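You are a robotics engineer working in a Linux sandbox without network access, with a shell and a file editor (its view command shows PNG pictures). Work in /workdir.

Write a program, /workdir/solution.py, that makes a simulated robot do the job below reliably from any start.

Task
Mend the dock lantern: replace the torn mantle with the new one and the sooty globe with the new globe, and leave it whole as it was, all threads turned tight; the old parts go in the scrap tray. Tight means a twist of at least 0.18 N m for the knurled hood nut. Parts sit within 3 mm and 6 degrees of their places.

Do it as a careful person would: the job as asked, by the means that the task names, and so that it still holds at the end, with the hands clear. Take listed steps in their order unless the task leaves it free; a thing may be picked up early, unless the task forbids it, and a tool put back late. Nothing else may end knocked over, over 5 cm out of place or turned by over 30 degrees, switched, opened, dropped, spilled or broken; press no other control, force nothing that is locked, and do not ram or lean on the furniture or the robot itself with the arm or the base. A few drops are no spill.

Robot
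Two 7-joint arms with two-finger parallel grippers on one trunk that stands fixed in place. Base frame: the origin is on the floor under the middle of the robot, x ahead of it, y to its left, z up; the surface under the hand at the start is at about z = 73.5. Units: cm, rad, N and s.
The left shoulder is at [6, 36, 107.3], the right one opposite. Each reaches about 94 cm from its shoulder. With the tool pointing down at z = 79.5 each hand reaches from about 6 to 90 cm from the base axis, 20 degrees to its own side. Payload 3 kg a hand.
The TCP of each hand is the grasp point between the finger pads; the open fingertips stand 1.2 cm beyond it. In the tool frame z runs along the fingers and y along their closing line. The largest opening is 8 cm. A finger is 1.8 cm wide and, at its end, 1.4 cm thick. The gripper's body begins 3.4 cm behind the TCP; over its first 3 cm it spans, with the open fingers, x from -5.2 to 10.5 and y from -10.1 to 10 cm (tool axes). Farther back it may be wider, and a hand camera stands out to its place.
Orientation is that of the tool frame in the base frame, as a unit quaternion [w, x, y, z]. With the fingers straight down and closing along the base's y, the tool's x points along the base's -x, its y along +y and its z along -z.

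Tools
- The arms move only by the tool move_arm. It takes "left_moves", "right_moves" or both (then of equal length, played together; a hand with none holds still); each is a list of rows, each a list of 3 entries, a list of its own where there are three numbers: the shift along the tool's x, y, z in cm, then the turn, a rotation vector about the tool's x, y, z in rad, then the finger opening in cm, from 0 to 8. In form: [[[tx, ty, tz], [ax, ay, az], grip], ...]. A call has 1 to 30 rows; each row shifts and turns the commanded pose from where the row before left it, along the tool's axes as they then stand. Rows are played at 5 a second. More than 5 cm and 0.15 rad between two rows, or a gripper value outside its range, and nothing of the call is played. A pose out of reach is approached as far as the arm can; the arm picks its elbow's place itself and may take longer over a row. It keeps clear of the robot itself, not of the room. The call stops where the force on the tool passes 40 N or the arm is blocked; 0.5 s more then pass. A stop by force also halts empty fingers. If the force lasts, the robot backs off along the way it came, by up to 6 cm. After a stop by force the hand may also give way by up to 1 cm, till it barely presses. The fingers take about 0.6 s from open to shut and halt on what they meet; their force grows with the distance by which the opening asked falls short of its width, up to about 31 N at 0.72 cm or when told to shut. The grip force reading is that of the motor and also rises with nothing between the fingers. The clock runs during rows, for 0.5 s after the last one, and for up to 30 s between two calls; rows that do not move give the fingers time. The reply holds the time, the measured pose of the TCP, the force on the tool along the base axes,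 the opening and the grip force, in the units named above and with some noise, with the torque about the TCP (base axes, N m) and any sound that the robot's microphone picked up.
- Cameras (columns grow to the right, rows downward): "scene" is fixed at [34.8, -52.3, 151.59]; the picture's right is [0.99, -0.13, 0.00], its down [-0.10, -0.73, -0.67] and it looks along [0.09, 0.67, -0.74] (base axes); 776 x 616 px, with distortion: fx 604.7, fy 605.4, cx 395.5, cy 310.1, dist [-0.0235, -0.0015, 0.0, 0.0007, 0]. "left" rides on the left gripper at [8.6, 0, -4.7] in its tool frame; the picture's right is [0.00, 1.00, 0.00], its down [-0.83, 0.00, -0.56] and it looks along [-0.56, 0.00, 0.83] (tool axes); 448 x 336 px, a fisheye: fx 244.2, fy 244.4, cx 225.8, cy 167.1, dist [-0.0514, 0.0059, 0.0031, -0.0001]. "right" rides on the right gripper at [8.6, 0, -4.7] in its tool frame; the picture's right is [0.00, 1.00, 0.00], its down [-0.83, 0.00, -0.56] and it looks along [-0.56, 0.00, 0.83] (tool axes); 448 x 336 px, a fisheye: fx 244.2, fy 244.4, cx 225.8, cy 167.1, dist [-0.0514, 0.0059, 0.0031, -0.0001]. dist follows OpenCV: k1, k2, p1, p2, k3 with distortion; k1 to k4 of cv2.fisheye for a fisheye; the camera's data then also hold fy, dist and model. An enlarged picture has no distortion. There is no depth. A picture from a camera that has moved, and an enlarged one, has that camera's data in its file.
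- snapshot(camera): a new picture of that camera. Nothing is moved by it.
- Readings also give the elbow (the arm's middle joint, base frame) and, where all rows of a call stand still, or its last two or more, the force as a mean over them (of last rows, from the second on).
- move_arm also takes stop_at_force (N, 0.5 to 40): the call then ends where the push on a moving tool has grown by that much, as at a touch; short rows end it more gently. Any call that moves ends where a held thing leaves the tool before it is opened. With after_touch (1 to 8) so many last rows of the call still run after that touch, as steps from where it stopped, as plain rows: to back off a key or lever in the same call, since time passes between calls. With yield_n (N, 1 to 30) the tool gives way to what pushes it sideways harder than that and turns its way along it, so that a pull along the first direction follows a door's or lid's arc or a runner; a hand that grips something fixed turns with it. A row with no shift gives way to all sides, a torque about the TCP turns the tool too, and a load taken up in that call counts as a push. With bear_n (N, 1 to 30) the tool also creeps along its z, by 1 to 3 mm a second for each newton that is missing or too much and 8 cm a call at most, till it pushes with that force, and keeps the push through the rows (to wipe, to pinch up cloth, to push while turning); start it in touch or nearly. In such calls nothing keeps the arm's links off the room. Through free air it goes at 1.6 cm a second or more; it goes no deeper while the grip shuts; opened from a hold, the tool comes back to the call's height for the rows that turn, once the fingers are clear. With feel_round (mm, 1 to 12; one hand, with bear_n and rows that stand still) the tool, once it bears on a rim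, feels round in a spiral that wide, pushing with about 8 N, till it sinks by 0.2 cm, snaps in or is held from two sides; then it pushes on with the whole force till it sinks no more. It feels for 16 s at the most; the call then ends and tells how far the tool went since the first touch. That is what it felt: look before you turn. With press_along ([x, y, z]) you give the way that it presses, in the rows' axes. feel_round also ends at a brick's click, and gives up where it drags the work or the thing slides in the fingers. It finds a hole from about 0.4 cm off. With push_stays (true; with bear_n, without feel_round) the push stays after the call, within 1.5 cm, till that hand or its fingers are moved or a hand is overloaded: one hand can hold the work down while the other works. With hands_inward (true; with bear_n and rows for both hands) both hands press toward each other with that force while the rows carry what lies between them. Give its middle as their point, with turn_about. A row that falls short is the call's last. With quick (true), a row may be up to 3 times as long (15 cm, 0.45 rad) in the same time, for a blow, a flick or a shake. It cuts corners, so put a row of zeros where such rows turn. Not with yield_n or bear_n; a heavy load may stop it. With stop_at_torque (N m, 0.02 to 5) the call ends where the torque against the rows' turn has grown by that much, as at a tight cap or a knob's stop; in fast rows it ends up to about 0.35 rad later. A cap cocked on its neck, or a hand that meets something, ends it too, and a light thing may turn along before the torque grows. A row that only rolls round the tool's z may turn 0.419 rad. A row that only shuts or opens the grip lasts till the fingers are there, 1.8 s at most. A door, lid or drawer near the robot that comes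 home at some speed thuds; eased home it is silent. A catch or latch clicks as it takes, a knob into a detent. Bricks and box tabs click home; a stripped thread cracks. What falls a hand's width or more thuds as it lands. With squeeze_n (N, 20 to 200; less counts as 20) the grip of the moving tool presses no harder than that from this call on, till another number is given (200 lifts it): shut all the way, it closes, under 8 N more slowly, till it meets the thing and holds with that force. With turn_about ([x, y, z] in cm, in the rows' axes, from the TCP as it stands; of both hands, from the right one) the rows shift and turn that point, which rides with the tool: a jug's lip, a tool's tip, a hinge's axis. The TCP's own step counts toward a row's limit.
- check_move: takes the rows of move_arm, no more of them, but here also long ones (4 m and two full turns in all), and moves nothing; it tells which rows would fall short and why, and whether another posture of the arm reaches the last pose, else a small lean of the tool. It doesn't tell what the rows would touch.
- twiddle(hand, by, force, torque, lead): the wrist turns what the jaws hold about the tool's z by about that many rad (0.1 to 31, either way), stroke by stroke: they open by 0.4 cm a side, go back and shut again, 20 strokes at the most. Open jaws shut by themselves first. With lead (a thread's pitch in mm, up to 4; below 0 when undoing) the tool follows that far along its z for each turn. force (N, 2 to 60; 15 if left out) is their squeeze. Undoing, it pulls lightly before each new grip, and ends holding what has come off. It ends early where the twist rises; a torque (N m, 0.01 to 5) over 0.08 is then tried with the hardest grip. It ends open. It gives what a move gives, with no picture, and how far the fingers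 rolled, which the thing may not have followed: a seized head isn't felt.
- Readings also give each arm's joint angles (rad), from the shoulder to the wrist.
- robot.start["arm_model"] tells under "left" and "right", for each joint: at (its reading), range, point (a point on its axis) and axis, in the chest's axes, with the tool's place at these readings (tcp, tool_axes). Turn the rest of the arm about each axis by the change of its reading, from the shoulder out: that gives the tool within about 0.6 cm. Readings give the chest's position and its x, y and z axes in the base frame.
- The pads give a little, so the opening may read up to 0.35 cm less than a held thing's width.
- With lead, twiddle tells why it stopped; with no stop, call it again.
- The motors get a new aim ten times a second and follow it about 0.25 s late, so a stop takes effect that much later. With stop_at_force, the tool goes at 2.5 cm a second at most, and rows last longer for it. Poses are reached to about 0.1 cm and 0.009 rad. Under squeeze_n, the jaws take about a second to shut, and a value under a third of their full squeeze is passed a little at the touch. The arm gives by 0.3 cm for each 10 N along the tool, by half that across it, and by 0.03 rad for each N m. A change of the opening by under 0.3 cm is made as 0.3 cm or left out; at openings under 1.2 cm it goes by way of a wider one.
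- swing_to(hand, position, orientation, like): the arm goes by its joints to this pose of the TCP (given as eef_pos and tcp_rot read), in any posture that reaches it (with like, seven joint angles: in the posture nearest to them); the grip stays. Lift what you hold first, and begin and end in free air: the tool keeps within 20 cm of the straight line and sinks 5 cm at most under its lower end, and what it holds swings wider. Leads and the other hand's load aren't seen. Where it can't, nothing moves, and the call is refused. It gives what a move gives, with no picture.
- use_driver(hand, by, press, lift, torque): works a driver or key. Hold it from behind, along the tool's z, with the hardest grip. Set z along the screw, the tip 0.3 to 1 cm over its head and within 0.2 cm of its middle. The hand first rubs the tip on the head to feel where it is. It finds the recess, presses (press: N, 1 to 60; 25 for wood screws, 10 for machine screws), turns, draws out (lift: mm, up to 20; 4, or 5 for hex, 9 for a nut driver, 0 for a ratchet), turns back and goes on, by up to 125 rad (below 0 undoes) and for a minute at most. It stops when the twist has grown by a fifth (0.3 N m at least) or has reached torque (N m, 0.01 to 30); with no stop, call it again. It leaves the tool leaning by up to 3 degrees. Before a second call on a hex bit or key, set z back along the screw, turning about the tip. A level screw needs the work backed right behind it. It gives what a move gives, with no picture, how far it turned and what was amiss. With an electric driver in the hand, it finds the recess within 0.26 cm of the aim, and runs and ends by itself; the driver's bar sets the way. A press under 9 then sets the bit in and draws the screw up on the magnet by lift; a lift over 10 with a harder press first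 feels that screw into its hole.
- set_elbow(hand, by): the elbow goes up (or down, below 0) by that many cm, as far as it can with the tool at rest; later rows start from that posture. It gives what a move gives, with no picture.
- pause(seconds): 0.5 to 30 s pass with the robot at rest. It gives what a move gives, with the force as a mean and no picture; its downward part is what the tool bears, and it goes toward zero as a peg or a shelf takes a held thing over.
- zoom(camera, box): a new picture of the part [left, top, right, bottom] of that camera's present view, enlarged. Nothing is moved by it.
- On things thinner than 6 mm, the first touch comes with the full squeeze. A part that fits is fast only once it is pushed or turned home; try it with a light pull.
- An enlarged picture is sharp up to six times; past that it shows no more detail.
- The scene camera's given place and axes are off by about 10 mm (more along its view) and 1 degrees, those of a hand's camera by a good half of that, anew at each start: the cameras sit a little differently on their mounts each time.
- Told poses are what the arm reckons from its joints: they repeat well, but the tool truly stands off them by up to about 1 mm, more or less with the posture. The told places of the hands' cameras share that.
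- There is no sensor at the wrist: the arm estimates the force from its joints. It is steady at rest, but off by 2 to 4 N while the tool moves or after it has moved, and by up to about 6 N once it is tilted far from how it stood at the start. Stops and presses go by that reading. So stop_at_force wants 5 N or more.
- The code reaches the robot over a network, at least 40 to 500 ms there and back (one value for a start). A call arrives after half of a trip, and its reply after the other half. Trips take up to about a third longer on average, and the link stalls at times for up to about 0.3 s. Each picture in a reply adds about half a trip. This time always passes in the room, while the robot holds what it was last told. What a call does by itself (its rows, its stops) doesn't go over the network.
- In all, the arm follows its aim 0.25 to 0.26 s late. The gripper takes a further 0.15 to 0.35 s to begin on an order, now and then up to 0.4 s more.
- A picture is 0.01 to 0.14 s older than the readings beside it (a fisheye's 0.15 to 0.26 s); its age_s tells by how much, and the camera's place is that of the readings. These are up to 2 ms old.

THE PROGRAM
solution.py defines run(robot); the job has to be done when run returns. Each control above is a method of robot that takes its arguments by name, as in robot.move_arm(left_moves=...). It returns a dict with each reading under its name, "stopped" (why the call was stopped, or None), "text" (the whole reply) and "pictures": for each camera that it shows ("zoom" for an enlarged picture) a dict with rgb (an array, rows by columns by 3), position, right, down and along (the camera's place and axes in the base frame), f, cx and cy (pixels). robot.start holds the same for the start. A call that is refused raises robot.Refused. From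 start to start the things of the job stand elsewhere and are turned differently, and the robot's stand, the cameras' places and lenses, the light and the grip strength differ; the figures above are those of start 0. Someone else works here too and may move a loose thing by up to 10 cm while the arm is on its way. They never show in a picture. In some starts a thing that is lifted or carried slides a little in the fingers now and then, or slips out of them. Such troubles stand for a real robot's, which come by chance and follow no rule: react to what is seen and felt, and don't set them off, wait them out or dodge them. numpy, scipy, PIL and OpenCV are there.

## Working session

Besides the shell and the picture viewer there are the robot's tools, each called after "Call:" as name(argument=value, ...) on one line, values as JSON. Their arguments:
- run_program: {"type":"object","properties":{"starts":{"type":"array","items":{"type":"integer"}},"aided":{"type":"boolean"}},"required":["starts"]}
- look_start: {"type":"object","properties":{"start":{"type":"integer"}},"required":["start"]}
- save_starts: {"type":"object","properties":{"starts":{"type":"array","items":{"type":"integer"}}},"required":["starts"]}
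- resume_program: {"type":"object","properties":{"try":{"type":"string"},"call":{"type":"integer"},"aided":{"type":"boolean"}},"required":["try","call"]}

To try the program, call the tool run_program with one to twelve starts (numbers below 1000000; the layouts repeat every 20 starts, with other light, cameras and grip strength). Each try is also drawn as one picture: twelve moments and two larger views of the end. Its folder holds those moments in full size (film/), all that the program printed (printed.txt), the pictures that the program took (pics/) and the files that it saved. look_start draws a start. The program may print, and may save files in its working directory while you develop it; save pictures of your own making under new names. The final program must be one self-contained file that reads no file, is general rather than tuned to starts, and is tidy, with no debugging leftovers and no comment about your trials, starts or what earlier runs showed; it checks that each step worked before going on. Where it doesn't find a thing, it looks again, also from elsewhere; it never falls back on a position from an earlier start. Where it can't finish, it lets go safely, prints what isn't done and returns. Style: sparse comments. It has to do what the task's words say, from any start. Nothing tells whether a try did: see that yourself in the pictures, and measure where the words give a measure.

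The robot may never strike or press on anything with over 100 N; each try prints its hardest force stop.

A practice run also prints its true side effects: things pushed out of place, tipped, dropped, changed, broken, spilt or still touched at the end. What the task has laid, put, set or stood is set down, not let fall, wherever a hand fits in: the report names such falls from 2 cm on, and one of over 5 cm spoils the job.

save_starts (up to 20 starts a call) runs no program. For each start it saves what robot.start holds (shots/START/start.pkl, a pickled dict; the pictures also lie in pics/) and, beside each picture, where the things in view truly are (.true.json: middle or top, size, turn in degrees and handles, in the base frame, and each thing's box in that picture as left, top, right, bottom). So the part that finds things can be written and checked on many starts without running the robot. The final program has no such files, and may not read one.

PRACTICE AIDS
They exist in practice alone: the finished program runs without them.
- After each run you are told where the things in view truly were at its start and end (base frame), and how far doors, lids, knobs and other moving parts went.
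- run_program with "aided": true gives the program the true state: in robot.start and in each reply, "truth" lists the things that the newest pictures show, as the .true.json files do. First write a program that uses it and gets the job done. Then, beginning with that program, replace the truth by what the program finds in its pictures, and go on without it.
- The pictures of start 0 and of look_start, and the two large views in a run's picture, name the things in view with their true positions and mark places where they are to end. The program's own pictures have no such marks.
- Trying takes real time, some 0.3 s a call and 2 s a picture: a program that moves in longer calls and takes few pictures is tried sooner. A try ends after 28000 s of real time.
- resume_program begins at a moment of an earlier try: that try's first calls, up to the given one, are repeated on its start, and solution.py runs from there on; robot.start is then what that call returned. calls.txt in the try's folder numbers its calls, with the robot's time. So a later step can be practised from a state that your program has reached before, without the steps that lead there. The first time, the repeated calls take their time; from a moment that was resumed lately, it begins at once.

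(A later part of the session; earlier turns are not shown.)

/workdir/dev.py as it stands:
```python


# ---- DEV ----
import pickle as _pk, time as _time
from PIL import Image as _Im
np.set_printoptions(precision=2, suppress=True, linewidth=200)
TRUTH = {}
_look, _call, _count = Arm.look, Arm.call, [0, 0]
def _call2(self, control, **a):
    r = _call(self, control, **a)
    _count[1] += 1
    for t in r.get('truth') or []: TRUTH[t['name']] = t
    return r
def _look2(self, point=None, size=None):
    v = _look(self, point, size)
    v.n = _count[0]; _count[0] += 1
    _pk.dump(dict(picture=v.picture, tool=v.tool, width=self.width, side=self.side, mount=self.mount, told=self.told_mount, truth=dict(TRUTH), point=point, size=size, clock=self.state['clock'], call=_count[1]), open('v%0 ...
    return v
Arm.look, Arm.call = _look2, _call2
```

Call:
run_program(starts=[300,301,302,303,304,305,306,307,308,309,310,311])

```text
start 300: the program ran to its end; ended at 892 s after 469 calls; force stops 1, the hardest at 40 N; side effects: none; picture: runs/049_start300/film.png
truly, at the start (base frame, cm): dock lantern middle [40.2, 14.7, 84.7], turned -100.0 degrees; new mantle middle [55.0, 41.9, 77.2], turned 49.0 degrees; new globe middle [45.4, 39.6, 78.4], turned 39.0 degrees; lantern hood middle [40.2, 14.6, 92.5], turned -100.0 degrees; knurled hood nut middle [40.2, 14.6, 95.7], turned -100.0 degrees; sooty globe middle [40.2, 14.6, 87.2], turned -100.0 degrees; dock scrap top [48.5, -11.6, 73.9], turned -65.0 degrees; lantern spares board middle [51.3, 38.0, 74.9], turned -78.0 degrees; scrap tray middle [48.5, -11.6, 75.0], turned -65.0 degrees
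truly, at the end (base frame, cm): dock lantern middle [40.3, 15.1, 84.7], turned -105.0 degrees; new mantle middle [40.3, 15.1, 86.0], turned 3.0 degrees; new globe middle [40.2, 15.1, 87.2], turned 25.0 degrees; lantern hood middle [40.2, 15.1, 92.5], turned -129.0 degrees; knurled hood nut middle [40.3, 15.1, 95.7], turned -95.0 degrees; torn mantle middle [46.3, -7.7, 76.7], turned 51.0 degrees; sooty globe middle [50.4, -16.1, 77.9], turned -139.0 degrees; dock scrap top [48.5, -11.6, 73.9], turned -65.0 degrees; lantern spares board middle [51.3, 38.0, 74.9], turned -77.0 degrees
The lantern is mended.

start 301: the program ran to its end; ended at 951 s after 542 calls; force stops 0; side effects: none; picture: runs/049_start301/film.png
truly, at the start (base frame, cm): dock lantern middle [49.7, -0.1, 84.7], turned -79.0 degrees; new mantle middle [73.3, 16.1, 75.0], turned 58.0 degrees; new globe middle [54.7, 33.8, 78.2], turned -8.0 degrees; lantern hood middle [49.8, -0.1, 92.5], turned -79.0 degrees; knurled hood nut middle [49.8, -0.1, 95.7], turned -79.0 degrees; sooty globe middle [49.8, -0.1, 87.2], turned -79.0 degrees; dock scrap top [64.4, -26.8, 73.9], turned -100.0 degrees; scrap tray middle [64.4, -26.8, 75.0], turned -100.0 degrees; lantern spares board middle [61.6, 27.0, 74.9], turned -95.0 degrees
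truly, at the end (base frame, cm): dock lantern middle [49.8, 0.1, 84.7], turned -81.0 degrees; new mantle middle [49.7, 0.0, 86.0], turned 35.0 degrees; new globe middle [49.8, 0.0, 87.2], turned -39.0 degrees; lantern hood middle [49.7, 0.1, 92.5], turned -60.0 degrees; knurled hood nut middle [49.8, 0.1, 95.7], turned -52.0 degrees; torn mantle middle [65.1, -22.5, 76.7], turned -86.0 degrees; sooty globe middle [63.6, -31.0, 77.9], turned -128.0 degrees; dock scrap top [64.4, -26.8, 73.9], turned -100.0 degrees
Trying again, as the right arm was stopped: stopped in row 15 (right hand): the held thing left the tool; the commanded pose is now the measured one.
The lantern is mended.

start 302: the program ran to its end; ended at 922 s after 541 calls; force stops 0; side effects: none; picture: runs/049_start302/film.png
truly, at the start (base frame, cm): dock lantern middle [41.0, 4.5, 84.7], turned -86.0 degrees; new mantle middle [41.7, 27.5, 77.2], turned 12.0 degrees; new globe middle [45.4, 35.1, 78.4], turned 62.0 degrees; lantern hood middle [41.0, 4.4, 92.5], turned -86.0 degrees; knurled hood nut middle [41.0, 4.4, 95.7], turned -86.0 degrees; sooty globe middle [41.0, 4.4, 87.2], turned -86.0 degrees; dock scrap top [46.3, -18.8, 73.9], turned -99.0 degrees; scrap tray middle [46.3, -18.8, 75.0], turned -99.0 degrees; lantern leaflet middle [75.7, 18.9, 86.8], turned -88.0 degrees; lantern spares board middle [46.8, 32.6, 74.9], turned -116.0 degrees
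truly, at the end (base frame, cm): dock lantern middle [41.1, 4.7, 84.7], turned -89.0 degrees; new mantle middle [41.1, 4.7, 86.0], turned -12.0 degrees; new globe middle [41.1, 4.7, 87.2], turned 88.0 degrees; lantern hood middle [41.1, 4.7, 92.5], turned -140.0 degrees; knurled hood nut middle [41.1, 4.7, 95.7], turned -140.0 degrees; torn mantle middle [46.6, -14.6, 76.7], turned -44.0 degrees; sooty globe middle [45.3, -23.5, 77.9], turned -76.0 degrees; dock scrap top [46.3, -18.8, 73.9], turned -99.0 degrees; lantern spares board middle [46.8, 32.6, 74.9], turned -116.0 degrees
Trying again, as the hood nut is not where it was.
The lantern is mended.

start 303: the program ran to its end; ended at 893 s after 504 calls; force stops 0; side effects: none; picture: runs/049_start303/film.png
truly, at the start (base frame, cm): dock lantern middle [54.0, 11.5, 84.7], turned -90.0 degrees; new mantle middle [44.1, 27.3, 75.0], turned 100.0 degrees; new globe middle [52.7, 41.0, 78.4], turned -139.0 degrees; lantern hood middle [54.0, 11.5, 92.5], turned -90.0 degrees; knurled hood nut middle [54.0, 11.5, 95.7], turned -90.0 degrees; sooty globe middle [54.0, 11.5, 87.2], turned -90.0 degrees; dock scrap top [52.9, -14.8, 73.9], turned -79.0 degrees; scrap tray middle [52.9, -14.8, 75.0], turned -79.0 degrees; lantern spares board middle [56.2, 36.4, 74.9], turned -78.0 degrees
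truly, at the end (base frame, cm): dock lantern middle [54.0, 11.6, 84.7], turned -90.0 degrees; new mantle middle [54.1, 11.5, 86.0], turned 124.0 degrees; new globe middle [54.0, 11.6, 87.2], turned -152.0 degrees; lantern hood middle [54.0, 11.5, 92.5], turned -54.0 degrees; knurled hood nut middle [54.0, 11.6, 95.7], turned -84.0 degrees; torn mantle middle [52.1, -11.1, 76.7], turned -138.0 degrees; sooty globe middle [53.9, -19.1, 77.9], turned 147.0 degrees; dock scrap top [52.9, -14.8, 73.9], turned -79.0 degrees; lantern spares board middle [56.2, 36.4, 74.9], turned -78.0 degrees
The lantern is mended.

start 304: the program ran to its end; ended at 868 s after 481 calls; force stops 0; side effects: none; picture: runs/049_start304/film.png
truly, at the start (base frame, cm): dock lantern middle [49.6, 4.2, 84.7], turned -83.0 degrees; new mantle middle [62.7, 26.4, 77.2], turned 35.0 degrees; new globe middle [52.6, 34.3, 78.4], turned 53.0 degrees; lantern hood middle [49.6, 4.2, 92.5], turned -83.0 degrees; knurled hood nut middle [49.6, 4.2, 95.7], turned -83.0 degrees; sooty globe middle [49.6, 4.2, 87.2], turned -83.0 degrees; dock scrap top [60.3, -22.0, 73.9], turned -63.0 degrees; scrap tray middle [60.3, -22.0, 75.0], turned -63.0 degrees; lantern spares board middle [58.0, 34.7, 74.9], turned -98.0 degrees
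truly, at the end (base frame, cm): dock lantern middle [49.5, 4.4, 84.7], turned -84.0 degrees; new mantle middle [49.5, 4.3, 86.0], turned 14.0 degrees; new globe middle [49.4, 4.3, 87.2], turned 3.0 degrees; lantern hood middle [49.4, 4.3, 92.5], turned -106.0 degrees; knurled hood nut middle [49.5, 4.3, 95.7], turned -35.0 degrees; torn mantle middle [57.8, -18.1, 76.7], turned 86.0 degrees; sooty globe middle [62.1, -25.7, 77.9], turned -155.0 degrees; dock scrap top [60.3, -22.0, 73.9], turned -63.0 degrees
The lantern is mended.

start 305: the program ran to its end; ended at 1026 s after 496 calls; force stops 0; side effects: none; picture: runs/049_start305/film.png
truly, at the start (base frame, cm): dock lantern middle [39.1, 12.2, 84.7], turned -100.0 degrees; new mantle middle [52.8, 26.0, 77.2], turned -103.0 degrees; new globe middle [51.4, 43.6, 78.0], turned -179.0 degrees; lantern hood middle [39.1, 12.2, 92.5], turned -100.0 degrees; knurled hood nut middle [39.1, 12.2, 95.7], turned -100.0 degrees; sooty globe middle [39.1, 12.2, 87.2], turned -100.0 degrees; dock scrap top [49.4, -19.7, 73.9], turned -81.0 degrees; lantern spares board middle [54.1, 31.8, 74.9], turned -103.0 degrees; lantern leaflet middle [79.9, 4.9, 86.8], turned -90.0 degrees; scrap tray middle [49.4, -19.7, 75.0], turned -81.0 degrees
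truly, at the end (base frame, cm): dock lantern middle [39.1, 12.5, 84.7], turned -101.0 degrees; new mantle middle [39.1, 12.4, 86.0], turned -131.0 degrees; new globe middle [39.0, 12.4, 87.2], turned 160.0 degrees; lantern hood middle [39.1, 12.4, 92.5], turned -167.0 degrees; knurled hood nut middle [39.1, 12.4, 95.7], turned -106.0 degrees; torn mantle middle [48.5, -15.5, 76.7], turned 21.0 degrees; sooty globe middle [49.7, -23.8, 77.9], turned -109.0 degrees; dock scrap top [49.4, -19.7, 73.9], turned -81.0 degrees
Trying again, as the right arm was stopped: stopped in row 9 (right hand): the held thing left the tool; the commanded pose is now the measured one.
The lantern is mended.

start 306: the program ran to its end; ended at 930 s after 540 calls; force stops 0; side effects: none; picture: runs/049_start306/film.png
truly, at the start (base frame, cm): dock lantern middle [30.6, 3.0, 84.7], turned -87.0 degrees; new mantle middle [43.0, 24.1, 77.2], turned 174.0 degrees; new globe middle [47.0, 33.4, 78.1], turned -66.0 degrees; lantern hood middle [30.6, 2.9, 92.5], turned -87.0 degrees; knurled hood nut middle [30.6, 2.9, 95.7], turned -87.0 degrees; sooty globe middle [30.6, 2.9, 87.2], turned -87.0 degrees; dock scrap top [39.5, -29.9, 73.9], turned -73.0 degrees; scrap tray middle [39.5, -29.9, 75.0], turned -73.0 degrees
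truly, at the end (base frame, cm): dock lantern middle [30.8, 3.3, 84.7], turned -96.0 degrees; new mantle middle [30.8, 3.2, 86.0], turned -175.0 degrees; new globe middle [30.7, 3.2, 87.2], turned -75.0 degrees; lantern hood middle [30.8, 3.2, 92.5], turned 169.0 degrees; knurled hood nut middle [30.8, 3.2, 95.7], turned -101.0 degrees; torn mantle middle [37.7, -25.9, 76.7], turned -39.0 degrees; sooty globe middle [40.4, -34.0, 77.9], turned -116.0 degrees; dock scrap top [39.5, -29.9, 73.9], turned -73.0 degrees; scrap tray middle [39.5, -29.9, 75.0], turned -73.0 degrees
Trying again, as the new mantle did not come up in the fingers.
The lantern is mended.

start 307: the program ran to its end; ended at 870 s after 467 calls; force stops 0; side effects: none; picture: runs/049_start307/film.png
truly, at the start (base frame, cm): dock lantern middle [31.2, -4.3, 84.7], turned -100.0 degrees; new mantle middle [47.9, 14.6, 77.2], turned 110.0 degrees; new globe middle [40.1, 32.7, 78.2], turned 141.0 degrees; lantern hood middle [31.2, -4.4, 92.5], turned -100.0 degrees; knurled hood nut middle [31.2, -4.4, 95.7], turned -100.0 degrees; sooty globe middle [31.2, -4.4, 87.2], turned -100.0 degrees; dock scrap top [36.9, -30.2, 73.9], turned -55.0 degrees; lantern leaflet middle [74.1, -4.7, 86.8], turned -79.0 degrees; scrap tray middle [36.9, -30.2, 75.0], turned -55.0 degrees; lantern spares board middle [42.8, 22.4, 74.9], turned -90.0 degrees
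truly, at the end (base frame, cm): dock lantern middle [31.2, -4.1, 84.7], turned -101.0 degrees; new mantle middle [31.2, -4.3, 86.0], turned 80.0 degrees; new globe middle [31.1, -4.2, 87.2], turned 109.0 degrees; lantern hood middle [31.2, -4.2, 92.5], turned -103.0 degrees; knurled hood nut middle [31.2, -4.2, 95.7], turned -113.0 degrees; torn mantle middle [34.0, -26.8, 76.7], turned -48.0 degrees; sooty globe middle [38.9, -33.3, 77.9], turned -120.0 degrees; dock scrap top [36.9, -30.2, 73.9], turned -55.0 degrees; scrap tray middle [36.9, -30.2, 75.0], turned -55.0 degrees
The lantern is mended.

start 308: the program ran to its end; ended at 849 s after 516 calls; force stops 0; side effects: none; picture: runs/049_start308/film.png
truly, at the start (base frame, cm): dock lantern middle [56.8, 5.1, 84.7], turned -97.0 degrees; new mantle middle [57.7, 27.1, 77.2], turned -72.0 degrees; new globe middle [66.3, 43.4, 78.4], turned 7.0 degrees; lantern hood middle [56.8, 5.0, 92.5], turned -97.0 degrees; knurled hood nut middle [56.8, 5.0, 95.7], turned -97.0 degrees; sooty globe middle [56.8, 5.0, 87.2], turned -97.0 degrees; dock scrap top [64.9, -22.1, 73.9], turned -120.0 degrees; scrap tray middle [64.9, -22.1, 75.0], turned -120.0 degrees; lantern spares board middle [63.2, 33.9, 74.9], turned -108.0 degrees
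truly, at the end (base frame, cm): dock lantern middle [56.9, 5.3, 84.7], turned -100.0 degrees; new mantle middle [56.9, 5.2, 86.0], turned -75.0 degrees; new globe middle [56.8, 5.2, 87.2], turned -17.0 degrees; lantern hood middle [56.8, 5.2, 92.5], turned -170.0 degrees; knurled hood nut middle [56.9, 5.2, 95.7], turned 65.0 degrees; torn mantle middle [66.7, -18.5, 76.7], turned 4.0 degrees; sooty globe middle [62.3, -25.8, 77.9], turned -106.0 degrees; dock scrap top [64.9, -22.1, 73.9], turned -120.0 degrees
The lantern is mended.

start 309: the program ran to its end; ended at 921 s after 479 calls; force stops 0; side effects: none; picture: runs/049_start309/film.png
truly, at the start (base frame, cm): dock lantern middle [42.7, 1.1, 84.7], turned -92.0 degrees; new mantle middle [49.6, 17.0, 77.2], turned 72.0 degrees; new globe middle [46.9, 36.3, 78.4], turned -100.0 degrees; lantern hood middle [42.7, 1.1, 92.5], turned -92.0 degrees; knurled hood nut middle [42.7, 1.1, 95.7], turned -92.0 degrees; sooty globe middle [42.7, 1.1, 87.2], turned -92.0 degrees; dock scrap top [39.3, -29.2, 73.9], turned -107.0 degrees; lantern spares board middle [48.0, 26.6, 74.9], turned -76.0 degrees; scrap tray middle [39.3, -29.2, 75.0], turned -107.0 degrees; lantern leaflet middle [79.3, 5.9, 86.8], turned -92.0 degrees
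truly, at the end (base frame, cm): dock lantern middle [42.8, 1.2, 84.7], turned -90.0 degrees; new mantle middle [42.7, 1.2, 86.0], turned 57.0 degrees; new globe middle [42.7, 1.1, 87.2], turned -110.0 degrees; lantern hood middle [42.8, 1.1, 92.5], turned -72.0 degrees; knurled hood nut middle [42.8, 1.1, 95.7], turned -115.0 degrees; torn mantle middle [40.2, -25.4, 76.7], turned -42.0 degrees; sooty globe middle [37.6, -33.3, 77.9], turned -72.0 degrees; dock scrap top [39.3, -29.2, 73.9], turned -107.0 degrees; scrap tray middle [39.3, -29.2, 75.0], turned -107.0 degrees
Trying again, as the burner head is not where it was.
The lantern is mended.

start 310: the program ran to its end; ended at 876 s after 489 calls; force stops 0; side effects: none; picture: runs/049_start310/film.png
truly, at the start (base frame, cm): dock lantern middle [39.5, -2.4, 84.7], turned -113.0 degrees; new mantle middle [52.0, 14.2, 77.2], turned 81.0 degrees; new globe middle [51.5, 22.6, 78.4], turned -171.0 degrees; lantern hood middle [39.5, -2.5, 92.5], turned -113.0 degrees; knurled hood nut middle [39.5, -2.5, 95.7], turned -113.0 degrees; sooty globe middle [39.5, -2.5, 87.2], turned -113.0 degrees; dock scrap top [53.9, -39.2, 73.9], turned -97.0 degrees; lantern spares board middle [54.7, 17.5, 74.9], turned -86.0 degrees
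truly, at the end (base frame, cm): dock lantern middle [39.6, -2.3, 84.7], turned -112.0 degrees; new mantle middle [39.5, -2.5, 86.0], turned 62.0 degrees; new globe middle [39.5, -2.4, 87.2], turned -150.0 degrees; lantern hood middle [39.6, -2.5, 92.5], turned -98.0 degrees; knurled hood nut middle [39.6, -2.4, 95.7], turned -110.0 degrees; torn mantle middle [54.3, -35.2, 76.7], turned -103.0 degrees; sooty globe middle [53.4, -43.0, 77.9], turned -72.0 degrees; dock scrap top [53.9, -39.2, 73.9], turned -97.0 degrees; scrap tray middle [53.9, -39.2, 75.0], turned -97.0 degrees
The lantern is mended.

start 311: the program ran to its end; ended at 873 s after 483 calls; force stops 0; side effects: none; picture: runs/049_start311/film.png
truly, at the start (base frame, cm): dock lantern middle [42.5, 9.5, 84.7], turned -72.0 degrees; new mantle middle [48.3, 35.2, 77.2], turned 119.0 degrees; new globe middle [47.4, 47.7, 78.2], turned 3.0 degrees; lantern hood middle [42.5, 9.5, 92.5], turned -72.0 degrees; knurled hood nut middle [42.5, 9.5, 95.7], turned -72.0 degrees; sooty globe middle [42.5, 9.5, 87.2], turned -72.0 degrees; dock scrap top [42.1, -12.9, 73.9], turned -69.0 degrees; scrap tray middle [42.1, -12.9, 75.0], turned -69.0 degrees; lantern spares board middle [46.7, 38.4, 74.9], turned -122.0 degrees; lantern leaflet middle [77.2, 17.2, 86.8], turned -87.0 degrees
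truly, at the end (base frame, cm): dock lantern middle [42.6, 9.7, 84.7], turned -73.0 degrees; new mantle middle [42.7, 9.6, 86.0], turned 119.0 degrees; new globe middle [42.7, 9.7, 87.2], turned -8.0 degrees; lantern hood middle [42.7, 9.7, 92.5], turned -150.0 degrees; knurled hood nut middle [42.6, 9.6, 95.7], turned -69.0 degrees; torn mantle middle [40.1, -8.9, 76.7], turned 96.0 degrees; sooty globe middle [43.4, -17.1, 77.9], turned -63.0 degrees; dock scrap top [42.1, -12.9, 73.9], turned -69.0 degrees; lantern spares board middle [46.7, 38.4, 74.9], turned -122.0 degrees
Trying again, as the burner head is not where it was.
The lantern is mended.
```

View /workdir/runs/049_start300/film.png

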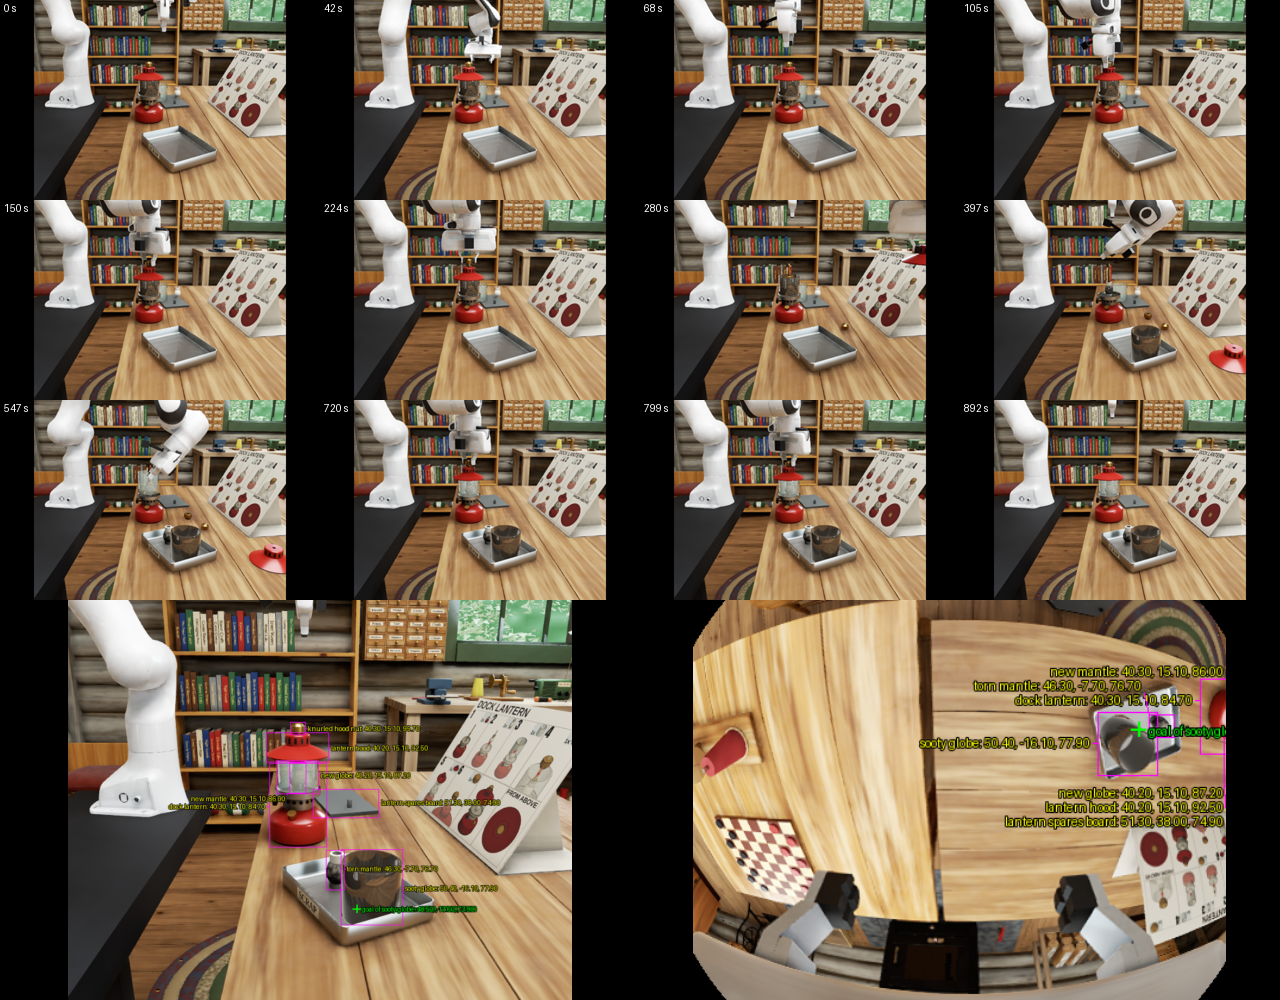

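```bash
cd /workdir && ls runs/049_start300 && grep -n -i "stop\|force" runs/049_start300/calls.txt | head -60; sed -n 1,5p runs/049_start300/calls.txt | cut -c1-300
```

```text
calls.txt
film
film.png
pics
printed.txt
solution.py
1 1.9 s move_arm
2 3.6 s move_arm
3 3.8 s snapshot
4 4.3 s snapshot
5 11.1 s move_arm
```

```bash
cd /workdir && cat runs/049_start300/printed.txt; awk '{printf "%s ", $0; if (NR%6==0) print ""}' runs/049_start300/calls.txt | sed 's/move_arm/m/g; s/snapshot/sn/g; s/check_move/ck/g' | head -100; cat build.sh; grep -n "stopped" solution.py
```

```text
The lantern is mended.
1 1.9 s m 2 3.6 s m 3 3.8 s sn 4 4.3 s sn 5 11.1 s m 6 14.2 s m 
7 14.4 s sn 8 15.3 s zoom 9 19.3 s m 10 19.5 s zoom 11 26.0 s m 12 26.3 s zoom 
13 29.4 s m 14 29.6 s zoom 15 31.3 s m 16 31.5 s zoom 17 36.4 s m 18 36.6 s zoom 
19 41.4 s m 20 41.6 s zoom 21 44.1 s m 22 44.3 s zoom 23 48.2 s m 24 48.4 s zoom 
25 51.5 s m 26 56.0 s m 27 56.3 s sn 28 57.1 s zoom 29 61.0 s m 30 61.2 s zoom 
31 67.7 s m 32 67.9 s zoom 33 71.0 s m 34 71.2 s zoom 35 72.9 s m 36 73.1 s zoom 
37 77.6 s m 38 77.8 s zoom 39 79.5 s m 40 81.9 s m 41 83.7 s m 42 85.0 s m 
43 88.6 s m 44 90.5 s m 45 91.7 s m 46 92.8 s m 47 93.9 s m 48 95.1 s m 
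49 96.4 s m 50 97.8 s m 51 101.4 s m 52 104.7 s m 53 105.8 s m 54 107.2 s m 
55 108.5 s m 56 112.1 s m 57 115.8 s m 58 117.0 s m 59 118.1 s m 60 119.2 s m 
61 120.6 s m 62 121.9 s m 63 125.5 s m 64 129.2 s m 65 130.3 s m 66 131.7 s m 
67 133.0 s m 68 136.6 s m 69 139.9 s m 70 141.0 s m 71 142.1 s m 72 143.3 s m 
73 144.7 s m 74 146.0 s m 75 149.6 s m 76 153.1 s m 77 154.2 s m 78 155.4 s m 
79 156.5 s m 80 157.6 s m 81 158.7 s m 82 160.1 s m 83 161.4 s m 84 165.0 s m 
85 168.8 s m 86 169.9 s m 87 171.0 s m 88 172.1 s m 89 173.3 s m 90 174.4 s m 
91 175.8 s m 92 177.1 s m 93 181.0 s m 94 184.7 s m 95 185.8 s m 96 187.0 s m 
97 188.4 s m 98 189.7 s m 99 193.3 s m 100 196.8 s m 101 197.9 s m 102 199.1 s m 
103 200.2 s m 104 201.3 s m 105 202.6 s m 106 203.9 s m 107 207.6 s m 108 211.3 s m 
109 212.4 s m 110 213.8 s m 111 223.6 s twiddle 112 225.0 s m 113 226.7 s m 114 226.9 s zoom 
115 229.5 s m 116 232.8 s m 117 236.5 s m 118 236.7 s zoom 119 238.4 s m 120 241.1 s m 
121 242.2 s m 122 244.1 s m 123 245.6 s m 124 245.8 s zoom 125 248.6 s m 126 251.3 s m 
127 251.6 s zoom 128 253.8 s m 129 256.1 s m 130 257.3 s m 131 258.4 s m 132 260.4 s m 
133 261.5 s m 134 262.6 s m 135 263.8 s m 136 264.9 s m 137 266.7 s m 138 270.6 s m 
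139 270.8 s zoom 140 274.0 s m 141 280.5 s m 142 284.2 s m 143 284.4 s zoom 144 286.2 s m 
145 289.0 s m 146 290.3 s m 147 292.3 s m 148 293.6 s m 149 293.8 s zoom 150 300.0 s m 
151 300.2 s zoom 152 302.4 s m 153 305.5 s m 154 306.6 s m 155 308.6 s m 156 309.9 s m 
157 314.2 s m 158 314.4 s zoom 159 317.7 s m 160 324.4 s m 161 327.1 s m 162 330.8 s m 
163 331.1 s zoom 164 332.6 s m 165 335.6 s m 166 336.7 s m 167 338.6 s m 168 340.7 s m 
169 340.9 s zoom 170 343.3 s m 171 345.2 s m 172 345.4 s zoom 173 347.5 s m 174 350.9 s m 
175 352.0 s m 176 354.1 s m 177 355.2 s m 178 356.4 s m 179 357.5 s m 180 358.6 s m 
181 359.9 s m 182 366.7 s m 183 366.9 s zoom 184 368.9 s m 185 373.8 s m 186 375.0 s m 
187 375.2 s sn 188 380.4 s m 189 380.6 s zoom 190 382.2 s m 191 385.2 s m 192 386.5 s m 
193 388.4 s m 194 390.2 s m 195 390.4 s zoom 196 393.0 s m 197 393.2 s sn 198 396.7 s m 
199 396.9 s zoom 200 399.0 s m 201 403.1 s m 202 404.2 s m 203 405.3 s m 204 406.4 s m 
205 407.5 s m 206 409.7 s m 207 412.0 s m 208 418.7 s m 209 418.9 s zoom 210 424.1 s m 
211 424.4 s sn 212 431.0 s m 213 431.2 s zoom 214 432.8 s m 215 435.6 s m 216 436.9 s m 
217 438.8 s m 218 440.9 s m 219 441.1 s zoom 220 443.8 s m 221 444.0 s sn 222 449.1 s m 
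223 453.4 s m 224 453.6 s zoom 225 456.0 s m 226 458.4 s m 227 458.6 s zoom 228 460.9 s m 
229 462.1 s m 230 463.2 s m 231 464.3 s m 232 466.3 s m 233 467.4 s m 234 468.5 s m 
235 469.7 s m 236 470.8 s m 237 472.9 s m 238 476.1 s m 239 476.3 s zoom 240 481.9 s m 
241 482.1 s zoom 242 482.8 s zoom 243 484.9 s m 244 486.0 s m 245 490.7 s m 246 491.8 s m 
247 492.9 s m 248 494.1 s m 249 495.2 s m 250 500.8 s m 251 502.1 s m 252 504.4 s m 
253 505.7 s m 254 505.9 s zoom 255 509.3 s m 256 510.9 s m 257 511.1 s zoom 258 513.0 s m 
259 515.3 s m 260 515.6 s zoom 261 517.1 s m 262 518.4 s m 263 519.5 s m 264 520.6 s m 
265 522.8 s m 266 524.0 s m 267 525.1 s m 268 526.2 s m 269 527.4 s m 270 528.7 s m 
271 531.8 s m 272 532.0 s zoom 273 537.3 s m 274 537.5 s zoom 275 538.2 s zoom 276 540.3 s m 
277 546.9 s m 278 548.0 s m 279 549.1 s m 280 550.3 s m 281 551.4 s m 282 553.8 s m 
283 554.9 s m 284 557.0 s m 285 559.0 s m 286 559.1 s zoom 287 562.8 s m 288 568.6 s m 
289 568.8 s zoom 290 570.3 s m 291 572.6 s m 292 572.8 s zoom 293 574.3 s m 294 575.5 s m 
295 576.6 s m 296 577.7 s m 297 579.8 s m 298 581.0 s m 299 582.1 s m 300 583.2 s m 
301 584.4 s m 302 585.7 s m 303 588.8 s m 304 589.1 s zoom 305 593.4 s m 306 593.6 s zoom 
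307 594.3 s zoom 308 596.4 s m 309 597.5 s m 310 599.5 s m 311 600.6 s m 312 601.8 s m 
313 603.0 s m 314 604.1 s m 315 610.1 s m 316 611.4 s m 317 613.6 s m 318 615.6 s m 
319 615.8 s zoom 320 620.4 s m 321 620.6 s zoom 322 622.2 s m 323 624.5 s m 324 624.8 s zoom 
325 626.8 s m 326 628.9 s m 327 630.2 s m 328 631.4 s m 329 632.5 s m 330 633.7 s m 
331 635.5 s m 332 638.6 s m 333 638.8 s zoom 334 641.8 s m 335 648.3 s m 336 648.6 s zoom 
337 649.4 s zoom 338 651.5 s m 339 654.9 s m 340 656.0 s m 341 657.1 s m 342 658.2 s m 
343 659.4 s m 344 661.9 s m 345 663.3 s m 346 665.2 s m 347 666.3 s m 348 666.5 s zoom 
349 669.6 s m 350 671.4 s m 351 671.6 s zoom 352 673.2 s m 353 675.6 s m 354 675.8 s zoom 
355 678.4 s m 356 679.5 s m 357 680.7 s m 358 682.7 s m 359 683.8 s m 360 685.0 s m 
361 686.1 s m 362 687.2 s m 363 689.0 s m 364 692.2 s m 365 692.5 s zoom 366 695.4 s m 
367 702.1 s m 368 703.3 s m 369 703.5 s zoom 370 704.2 s zoom 371 706.5 s m 372 707.6 s m 
373 708.8 s m 374 710.0 s m 375 711.9 s m 376 713.0 s m 377 714.1 s m 378 715.2 s m 
379 716.4 s m 380 718.2 s m 381 719.5 s m 382 723.4 s m 383 726.9 s m 384 728.0 s m 
385 729.1 s m 386 730.5 s m 387 731.8 s m 388 735.5 s m 389 738.8 s m 390 739.9 s m 
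391 741.0 s m 392 742.2 s m 393 743.3 s m 394 744.7 s m 395 750.0 s m 396 753.6 s m 
397 754.8 s m 398 755.9 s m 399 757.2 s m 400 758.6 s m 401 762.9 s m 402 766.4 s m 
403 767.6 s m 404 768.7 s m 405 769.9 s m 406 771.0 s m 407 772.3 s m 408 773.7 s m 
409 777.4 s m 410 781.1 s m 411 782.3 s m 412 783.6 s m 413 784.9 s m 414 788.7 s m 
415 792.2 s m 416 793.3 s m 417 794.5 s m 418 795.6 s m 419 796.7 s m 420 798.0 s m 
421 799.4 s m 422 803.0 s m 423 806.3 s m 424 807.4 s m 425 808.8 s m 426 810.1 s m 
427 813.8 s m 428 817.5 s m 429 818.6 s m 430 819.7 s m 431 821.0 s m 432 822.4 s m 
433 829.5 s m 434 832.4 s m 435 833.5 s m 436 834.6 s m 437 835.8 s m 438 836.9 s m 
439 838.2 s m 440 839.5 s m 441 843.8 s m 442 845.1 s m 443 847.8 s m 444 850.5 s m 
445 852.2 s m 446 853.4 s m 447 854.5 s m 448 855.7 s m 449 857.0 s m 450 858.3 s m 
451 860.3 s m 452 861.7 s m 453 864.4 s m 454 866.5 s m 455 867.7 s m 456 868.8 s m 
457 869.9 s m 458 871.0 s m 459 872.4 s m 460 873.8 s m 461 876.1 s m 462 877.5 s m 
463 880.2 s m 464 881.9 s m 465 883.8 s m 466 885.2 s m 467 885.5 s zoom 468 886.2 s zoom 
469 891.9 s m #!/bin/bash
cd /workdir
case $1 in
 exp) cat src/[a-y]_*.py dev.py exp.py > solution.py;;
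 dev) cat src/*.py dev.py dev2.py > solution.py;;
 final) cat src/*.py > solution.py;;
esac
python -m py_compile solution.py && wc -l solution.py
557:            if reply["stopped"]:
570:        """Plays a list of tool poses and lets the arm come to rest; tells whether it was stopped."""
574:        return bool(self.play(rows + self.still(1), **options)["stopped"])
587:            raise Trouble(f"the {self.side} arm was stopped: {self.state['stopped']}")
633:                        raise Trouble(f"the {self.side} arm was stopped: {self.state['stopped']}")
1154:        if not arm.state["stopped"]:
1333:        why = arm.play([[STILL, [0, 0, step], 0]] * count, bear_n=press, **stop)["stopped"]
1357:        return "come off" in (reply["stopped"] or "")
```

```bash
cd /workdir && sed -n 520,760p solution.py
```

```text
            ease[:, 2] -= 0.15 * q[:, 2]
            ease = ease[..., None] * (i < 0.6 * rounds)
            step = (undo @ (error[..., None] - J @ ease) + ease)[..., 0]
            q = np.clip(q + step / np.maximum(1, np.abs(step).max(1, keepdims=True) / 0.4), low, high)
        room = np.minimum(q - low, high - q).min(1)
        return q, np.where(norm(error, axis=1) < 5e-3, room, -1.0)

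    def postures(self, targets):
        """The best of three wrist rolls for each tool pose."""
        bearing = np.arctan2(*(targets[:, 1::-1, 3] - self.pivots[0, 1::-1]).T) * self.axes[0, 2]
        seeds = np.array([[b, 0, 0, 2, 0, 1.2, roll] for b in bearing for roll in (-3, -0.8, 1.5)])
        q, room = self.solve(np.repeat(targets, 3, 0), seeds)
        best = room.reshape(-1, 3).argmax(1) + 3 * np.arange(len(targets))
        return q[best], room[best]

    def clearance(self, targets, q, cloud, grip, load=(), landing=False):
        """The least gap from hand, forearm and load to the points in `cloud` and to the table, which fingers and
        load may touch when `landing`."""
        fingers = [(0, s * (grip / 2 + y), z, r) for s in (1, -1)
                   for y, z, r in ((0.7, 0.5, 0.9), (0.8, -0.6, 1.0), (1.7, -2.4, 1.2))]
        loose = np.vstack([fingers, np.pad(np.reshape(load, (-1, 3)), ((0, 0), (0, 1)))])
        spheres = np.vstack([loose, HAND])
        centres = spheres[:, :3] @ targets[:, :3, :3].swapaxes(1, 2) + targets[:, None, :3, 3]
        _, _, pivots, axes = self.forward(q)
        share = np.linspace(0, 1, 6)[:, None]
        forearm = pivots[:, 4, None] * (1 - share) + pivots[:, 3, None] * share
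        bulge = forearm[:, :3] - 6 * self.sign * axes[:, 5, None]
        centres = np.concatenate([centres, forearm, bulge], 1)
        radii = np.r_[spheres[:, 3], [7.3] * 9]
        over_table = (centres[..., 2] - radii)[:, len(loose) * landing:].min(1) - TABLE + 0.5
        return np.minimum((cloud.query(centres, distance_upper_bound=14)[0] - radii).min(1), over_table)

    # motion

    def play(self, rows, **options):
        for i in range(0, len(rows), 30):
            reply = self.call("move_arm", **{self.side + "_moves": rows[i:i + 30]}, **options)
            if reply["stopped"]:
                break
        return reply

    def still(self, count=1):
        return [[STILL, STILL, float(self.grip)]] * count

    def set_grip(self, opening, **options):
        self.grip = opening
        self.play(self.still(), **options)
        return self.width

    def follow(self, path, **options):
        """Plays a list of tool poses and lets the arm come to rest; tells whether it was stopped."""
        path = [T for a, b in zip([self.tool] + path, path) for T in self.between(a, b, self.pace)]
        steps = [inverse(a) @ b for a, b in zip([self.tool] + path, path)]
        rows = [[s[:3, 3].tolist(), rotvec(s[:3, :3]).tolist(), float(self.grip)] for s in steps]
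        return bool(self.play(rows + self.still(1), **options)["stopped"])

    @staticmethod
    def between(start, end, step):
        shift, turn = end[:3, 3] - start[:3, 3], rotvec(end[:3, :3] @ start[:3, :3].T)
        count = int(max(norm(shift) / step, norm(turn) / 0.14)) + 1
        return [pose(start[:3, 3] + shift * s, spin(turn * s) @ start[:3, :3]) for s in np.arange(1, count + 1) / count]

    def line(self, target, step=3.5, **options):
        return self.follow(self.between(self.tool, target, step), **options)

    def go(self, target, step=3.5):
        if self.line(target, step):
            raise Trouble(f"the {self.side} arm was stopped: {self.state['stopped']}")

    def settle(self, target, within=0.03):
        for _ in range(4):
            now = self.tool
            shift, turn = target[:3, 3] - now[:3, 3], rotvec(target[:3, :3] @ now[:3, :3].T)
            if norm(shift) < within and norm(turn) < 0.006:
                break
            self.go(pose(now[:3, 3] + 0.85 * shift, spin(0.85 * turn) @ now[:3, :3]))

    @staticmethod
    def sweeps(start, end):
        """Paths between two poses, with the wrist rolled the short and the long way round."""
        leans = [rotvec(along(-T[:3, 2])) for T in (start, end)]
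        rolls = [spin(lean).T @ T[:3, :3] for lean, T in zip(leans, (start, end))]
        short = rotvec(rolls[1] @ rolls[0].T)[2]
        shift, sway = end[:3, 3] - start[:3, 3], leans[1] - leans[0]
        for roll in (short, short - np.copysign(2 * np.pi, short)):
            count = int(max(norm(shift) / 3.5, (norm(sway) + abs(roll)) / 0.14)) + 1
            yield [pose(start[:3, 3] + shift * s, spin(leans[0] + sway * s) @ spin(roll * s * UP) @ rolls[0])
                   for s in np.arange(1, count + 1) / count]

    def track(self, path, q):
        """The postures along a path from posture q, or None where it would run into a joint's limit."""
        postures = [q]
        for T in path:
            q, room = self.solve(T[None], postures[-1][None], 6)
            if room[0] < 0.03:
                return None
            postures.append(q[0])
        return np.array(postures[1:])

    def cross(self, target, cloud):
        """Goes up as far as needed and across, to a pose or over it; tells whether it got there."""
        start = self.tool
        for height in [TABLE, *np.arange(min(start[2, 3], target[2, 3]) + 3, TABLE + 46, 3)]:
            a, b = (raised(T, max(0, height - T[2, 3])) for T in (start, target))
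            for path in self.sweeps(a, b):
                q = self.track(path, self.joints)
                if q is None or self.track([(b + target) / 2, target], q[-1]) is None:
                    continue
                gaps = self.clearance(np.array(path), q, cloud, self.grip, self.load)
                if gaps.min() > min(2.5, max(gaps[-1] - 0.2, 1.0)):
                    if a[2, 3] > start[2, 3] + 0.1:
                        self.go(a)
                    if self.follow(path):
                        raise Trouble(f"the {self.side} arm was stopped: {self.state['stopped']}")
                    off = inverse(self.tool) @ b
                    return norm(off[:3, 3]) < 1 and norm(rotvec(off[:3, :3])) < 0.08
                break
        return False

    def hub(self, T):
        """An upright pose high over T, at an easy distance from the shoulder."""
        shoulder, level = self.pivots[0], along(-T[:3, 2]).T @ T[:3, :3]
        out = (T[:3, 3] - shoulder) * [1, 1, 0]
        place = shoulder + unit(out) * np.clip(norm(out), 52, 58)
        return pose([*place[:2], TABLE + 44], level)

    def swing(self, target):
        """Changes, high up, to the posture from which a pose is best reached."""
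        q, hub = self.postures(target[None])[0], self.hub(target)
        for T in next(self.sweeps(target, hub)):
            q = self.solve(T[None], q, 6)[0]
        self.go(raised(self.tool, max(0, TABLE + 33 - self.tool[2, 3])))
        self.go(self.hub(self.tool))
        x, y, z, w = Rotation.from_matrix(hub[:3, :3]).as_quat().tolist()
        self.call("swing_to", hand=self.side, position=hub[:3, 3].tolist(), orientation=[w, x, y, z],
                  like=q[0].tolist())

    def raise_elbow(self):
        """The elbow sinks over many moves, and would bring the forearm down on the work."""
        shoulder, elbow, wrist = self.forward(self.joints[None])[2][0, 1::2]
        axis = unit(wrist - shoulder)
        out = elbow - shoulder - axis * ((elbow - shoulder) @ axis)
        sunk = norm(out) * norm(axis[:2]) - out[2]
        if sunk > 2:
            self.call("set_elbow", hand=self.side, by=float(sunk))

    def travel(self, target, cloud):
        """Goes to a pose in free air, keeping clear of the points in `cloud`."""
        there = self.cross(target, cloud)
        if not there:
            self.missed.append(target)
        shoulder_flipped = abs(self.joints[2]) > 1.7
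        if not there or (shoulder_flipped and not len(self.load)):
            self.swing(target)
            if not self.cross(target, cloud):
                raise Trouble(f"the {self.side} arm found no way")
        self.raise_elbow()
        if self.tool[2, 3] > target[2, 3] + 0.3:
            self.go(target)

    def look(self, point=None, size=None):
        """A picture: the whole view, or enlarged to `size` cm across at a point."""
        if point is None:
            picture = self.call("snapshot", camera=self.side)["pictures"][self.side]
        else:
            whole = self.robot.start["pictures"][self.side]
            local = apply(inverse(self.tool @ self.mount), point)
            angle = np.arctan2(norm(local[:2]), local[2])
            radius = whole["f"] * angle * (1 + whole["dist"][0] * angle ** 2)
            centre = radius * unit(local[:2]) + [whole["cx"], whole["cy"]]
            half = np.clip(whole["f"] * np.arctan(size / 2 / norm(local)), 37, 160)
            last = np.array(whole["rgb"].shape[1::-1]) - 1
            centre = np.clip(centre, 20, last - 20)
            box = np.r_[np.maximum(centre - half, 0), np.minimum(centre + half, last)]
            picture = self.call("zoom", camera=self.side, box=[int(b) for b in box])["pictures"]["zoom"]
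        tool = pose(self.tool[:3, 3], self.camera_axes(picture) @ self.told_mount[:3, :3].T)
        return View(picture, tool, self.width, self)

    def watching(self, point, distance, R):
        """The tool pose, with axes R, that has a point in the middle of the camera's view."""
        return pose(point - R @ apply(self.mount, [0, -0.1 * distance, distance]), R)


# ---- the things ----

class Thing:
    """Something on the table: its shape, a mark in pictures that helps to find it, and its pose once found."""

    def __init__(self, name, shape, mark=None):
        self.name, self.shape, self.mark = name, shape, mark
        self.pose = self.hold = None

    @property
    def middle(self):
        return apply(self.pose, self.shape.middle)

    def points(self):
        return apply(self.pose, self.shape.surface())

    def guesses(self, place):
        return [pose([*place[:2], TABLE], spin(np.radians(a) * UP))
                for a in (range(-125, -54, 5) if self.shape is LEAFLET else range(0, 180, 8))]


class Part(Thing):
    """A part that goes on the lantern's rod; while it is held, `hold` is its pose in the tool's frame.

    seat: height of its foot on the lantern; entry: how far over the seat its close fit begins; spot: where in its
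    own frame the TCP takes it; leans: the hand's leans that clear the rod; widths: gripped and open; slants: the
    tilts in which it can come to rest."""

    def __init__(self, name, shape, mark, seat, entry, spot, leans, widths, slants, squeeze=200):
        super().__init__(name, shape, mark)
        self.seat, self.entry, self.spot, self.leans = seat, entry, np.array(spot, float), leans
        self.width, self.open_width = widths
        self.slants, self.squeeze = slants, squeeze
        self.span = 2.6 * shape.radius + 3
        self.last_seen = None

    @property
    def opening(self):
        return self.open_width + 0.8 * (self.pose is not None and tilt(self.pose) > UPSET)

    def resting(self, place, floor, slant=0.0, bearing=0.0):
        R = spin(bearing * UP) @ spin([0, np.radians(slant), 0])
        return pose([*(place - R @ self.shape.middle)[:2], floor + self.shape.resting(R[:, 2])], R)

    def settled(self, T):
        """Where the part comes to rest on the table when let go at T."""
        slant = min(self.slants, key=lambda rest: abs(rest - tilt(T)))
        return self.resting(apply(T, self.shape.middle), TABLE, slant, np.arctan2(T[1, 2], T[0, 2]))

    def stances(self, hold):
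        """The tilts, most upright first, from which the part settles when let go, with the hand off the table."""
        tipping = np.degrees(np.arctan2(max(r for r, h in self.shape.outlines[0] if h == 0), self.shape.middle[2]))
        slants = sorted({min(180, rest + share * tipping) for rest in self.slants for share in (0, 0.2, 0.35, 0.5)})
        spheres = np.vstack([HAND, [(x, y, 1.2, 0.3) for x in (-0.95, 0.95) for y in (-2.8, 2.8)]])
        return [s for slant in slants for s in {slant, -slant % 360}
                if (apply(self.resting(UP, 0, s) @ inverse(hold), spheres[:, :3])[:, 2] - spheres[:, 3]).min() > -0.3]

    def grasps(self, floor):
```

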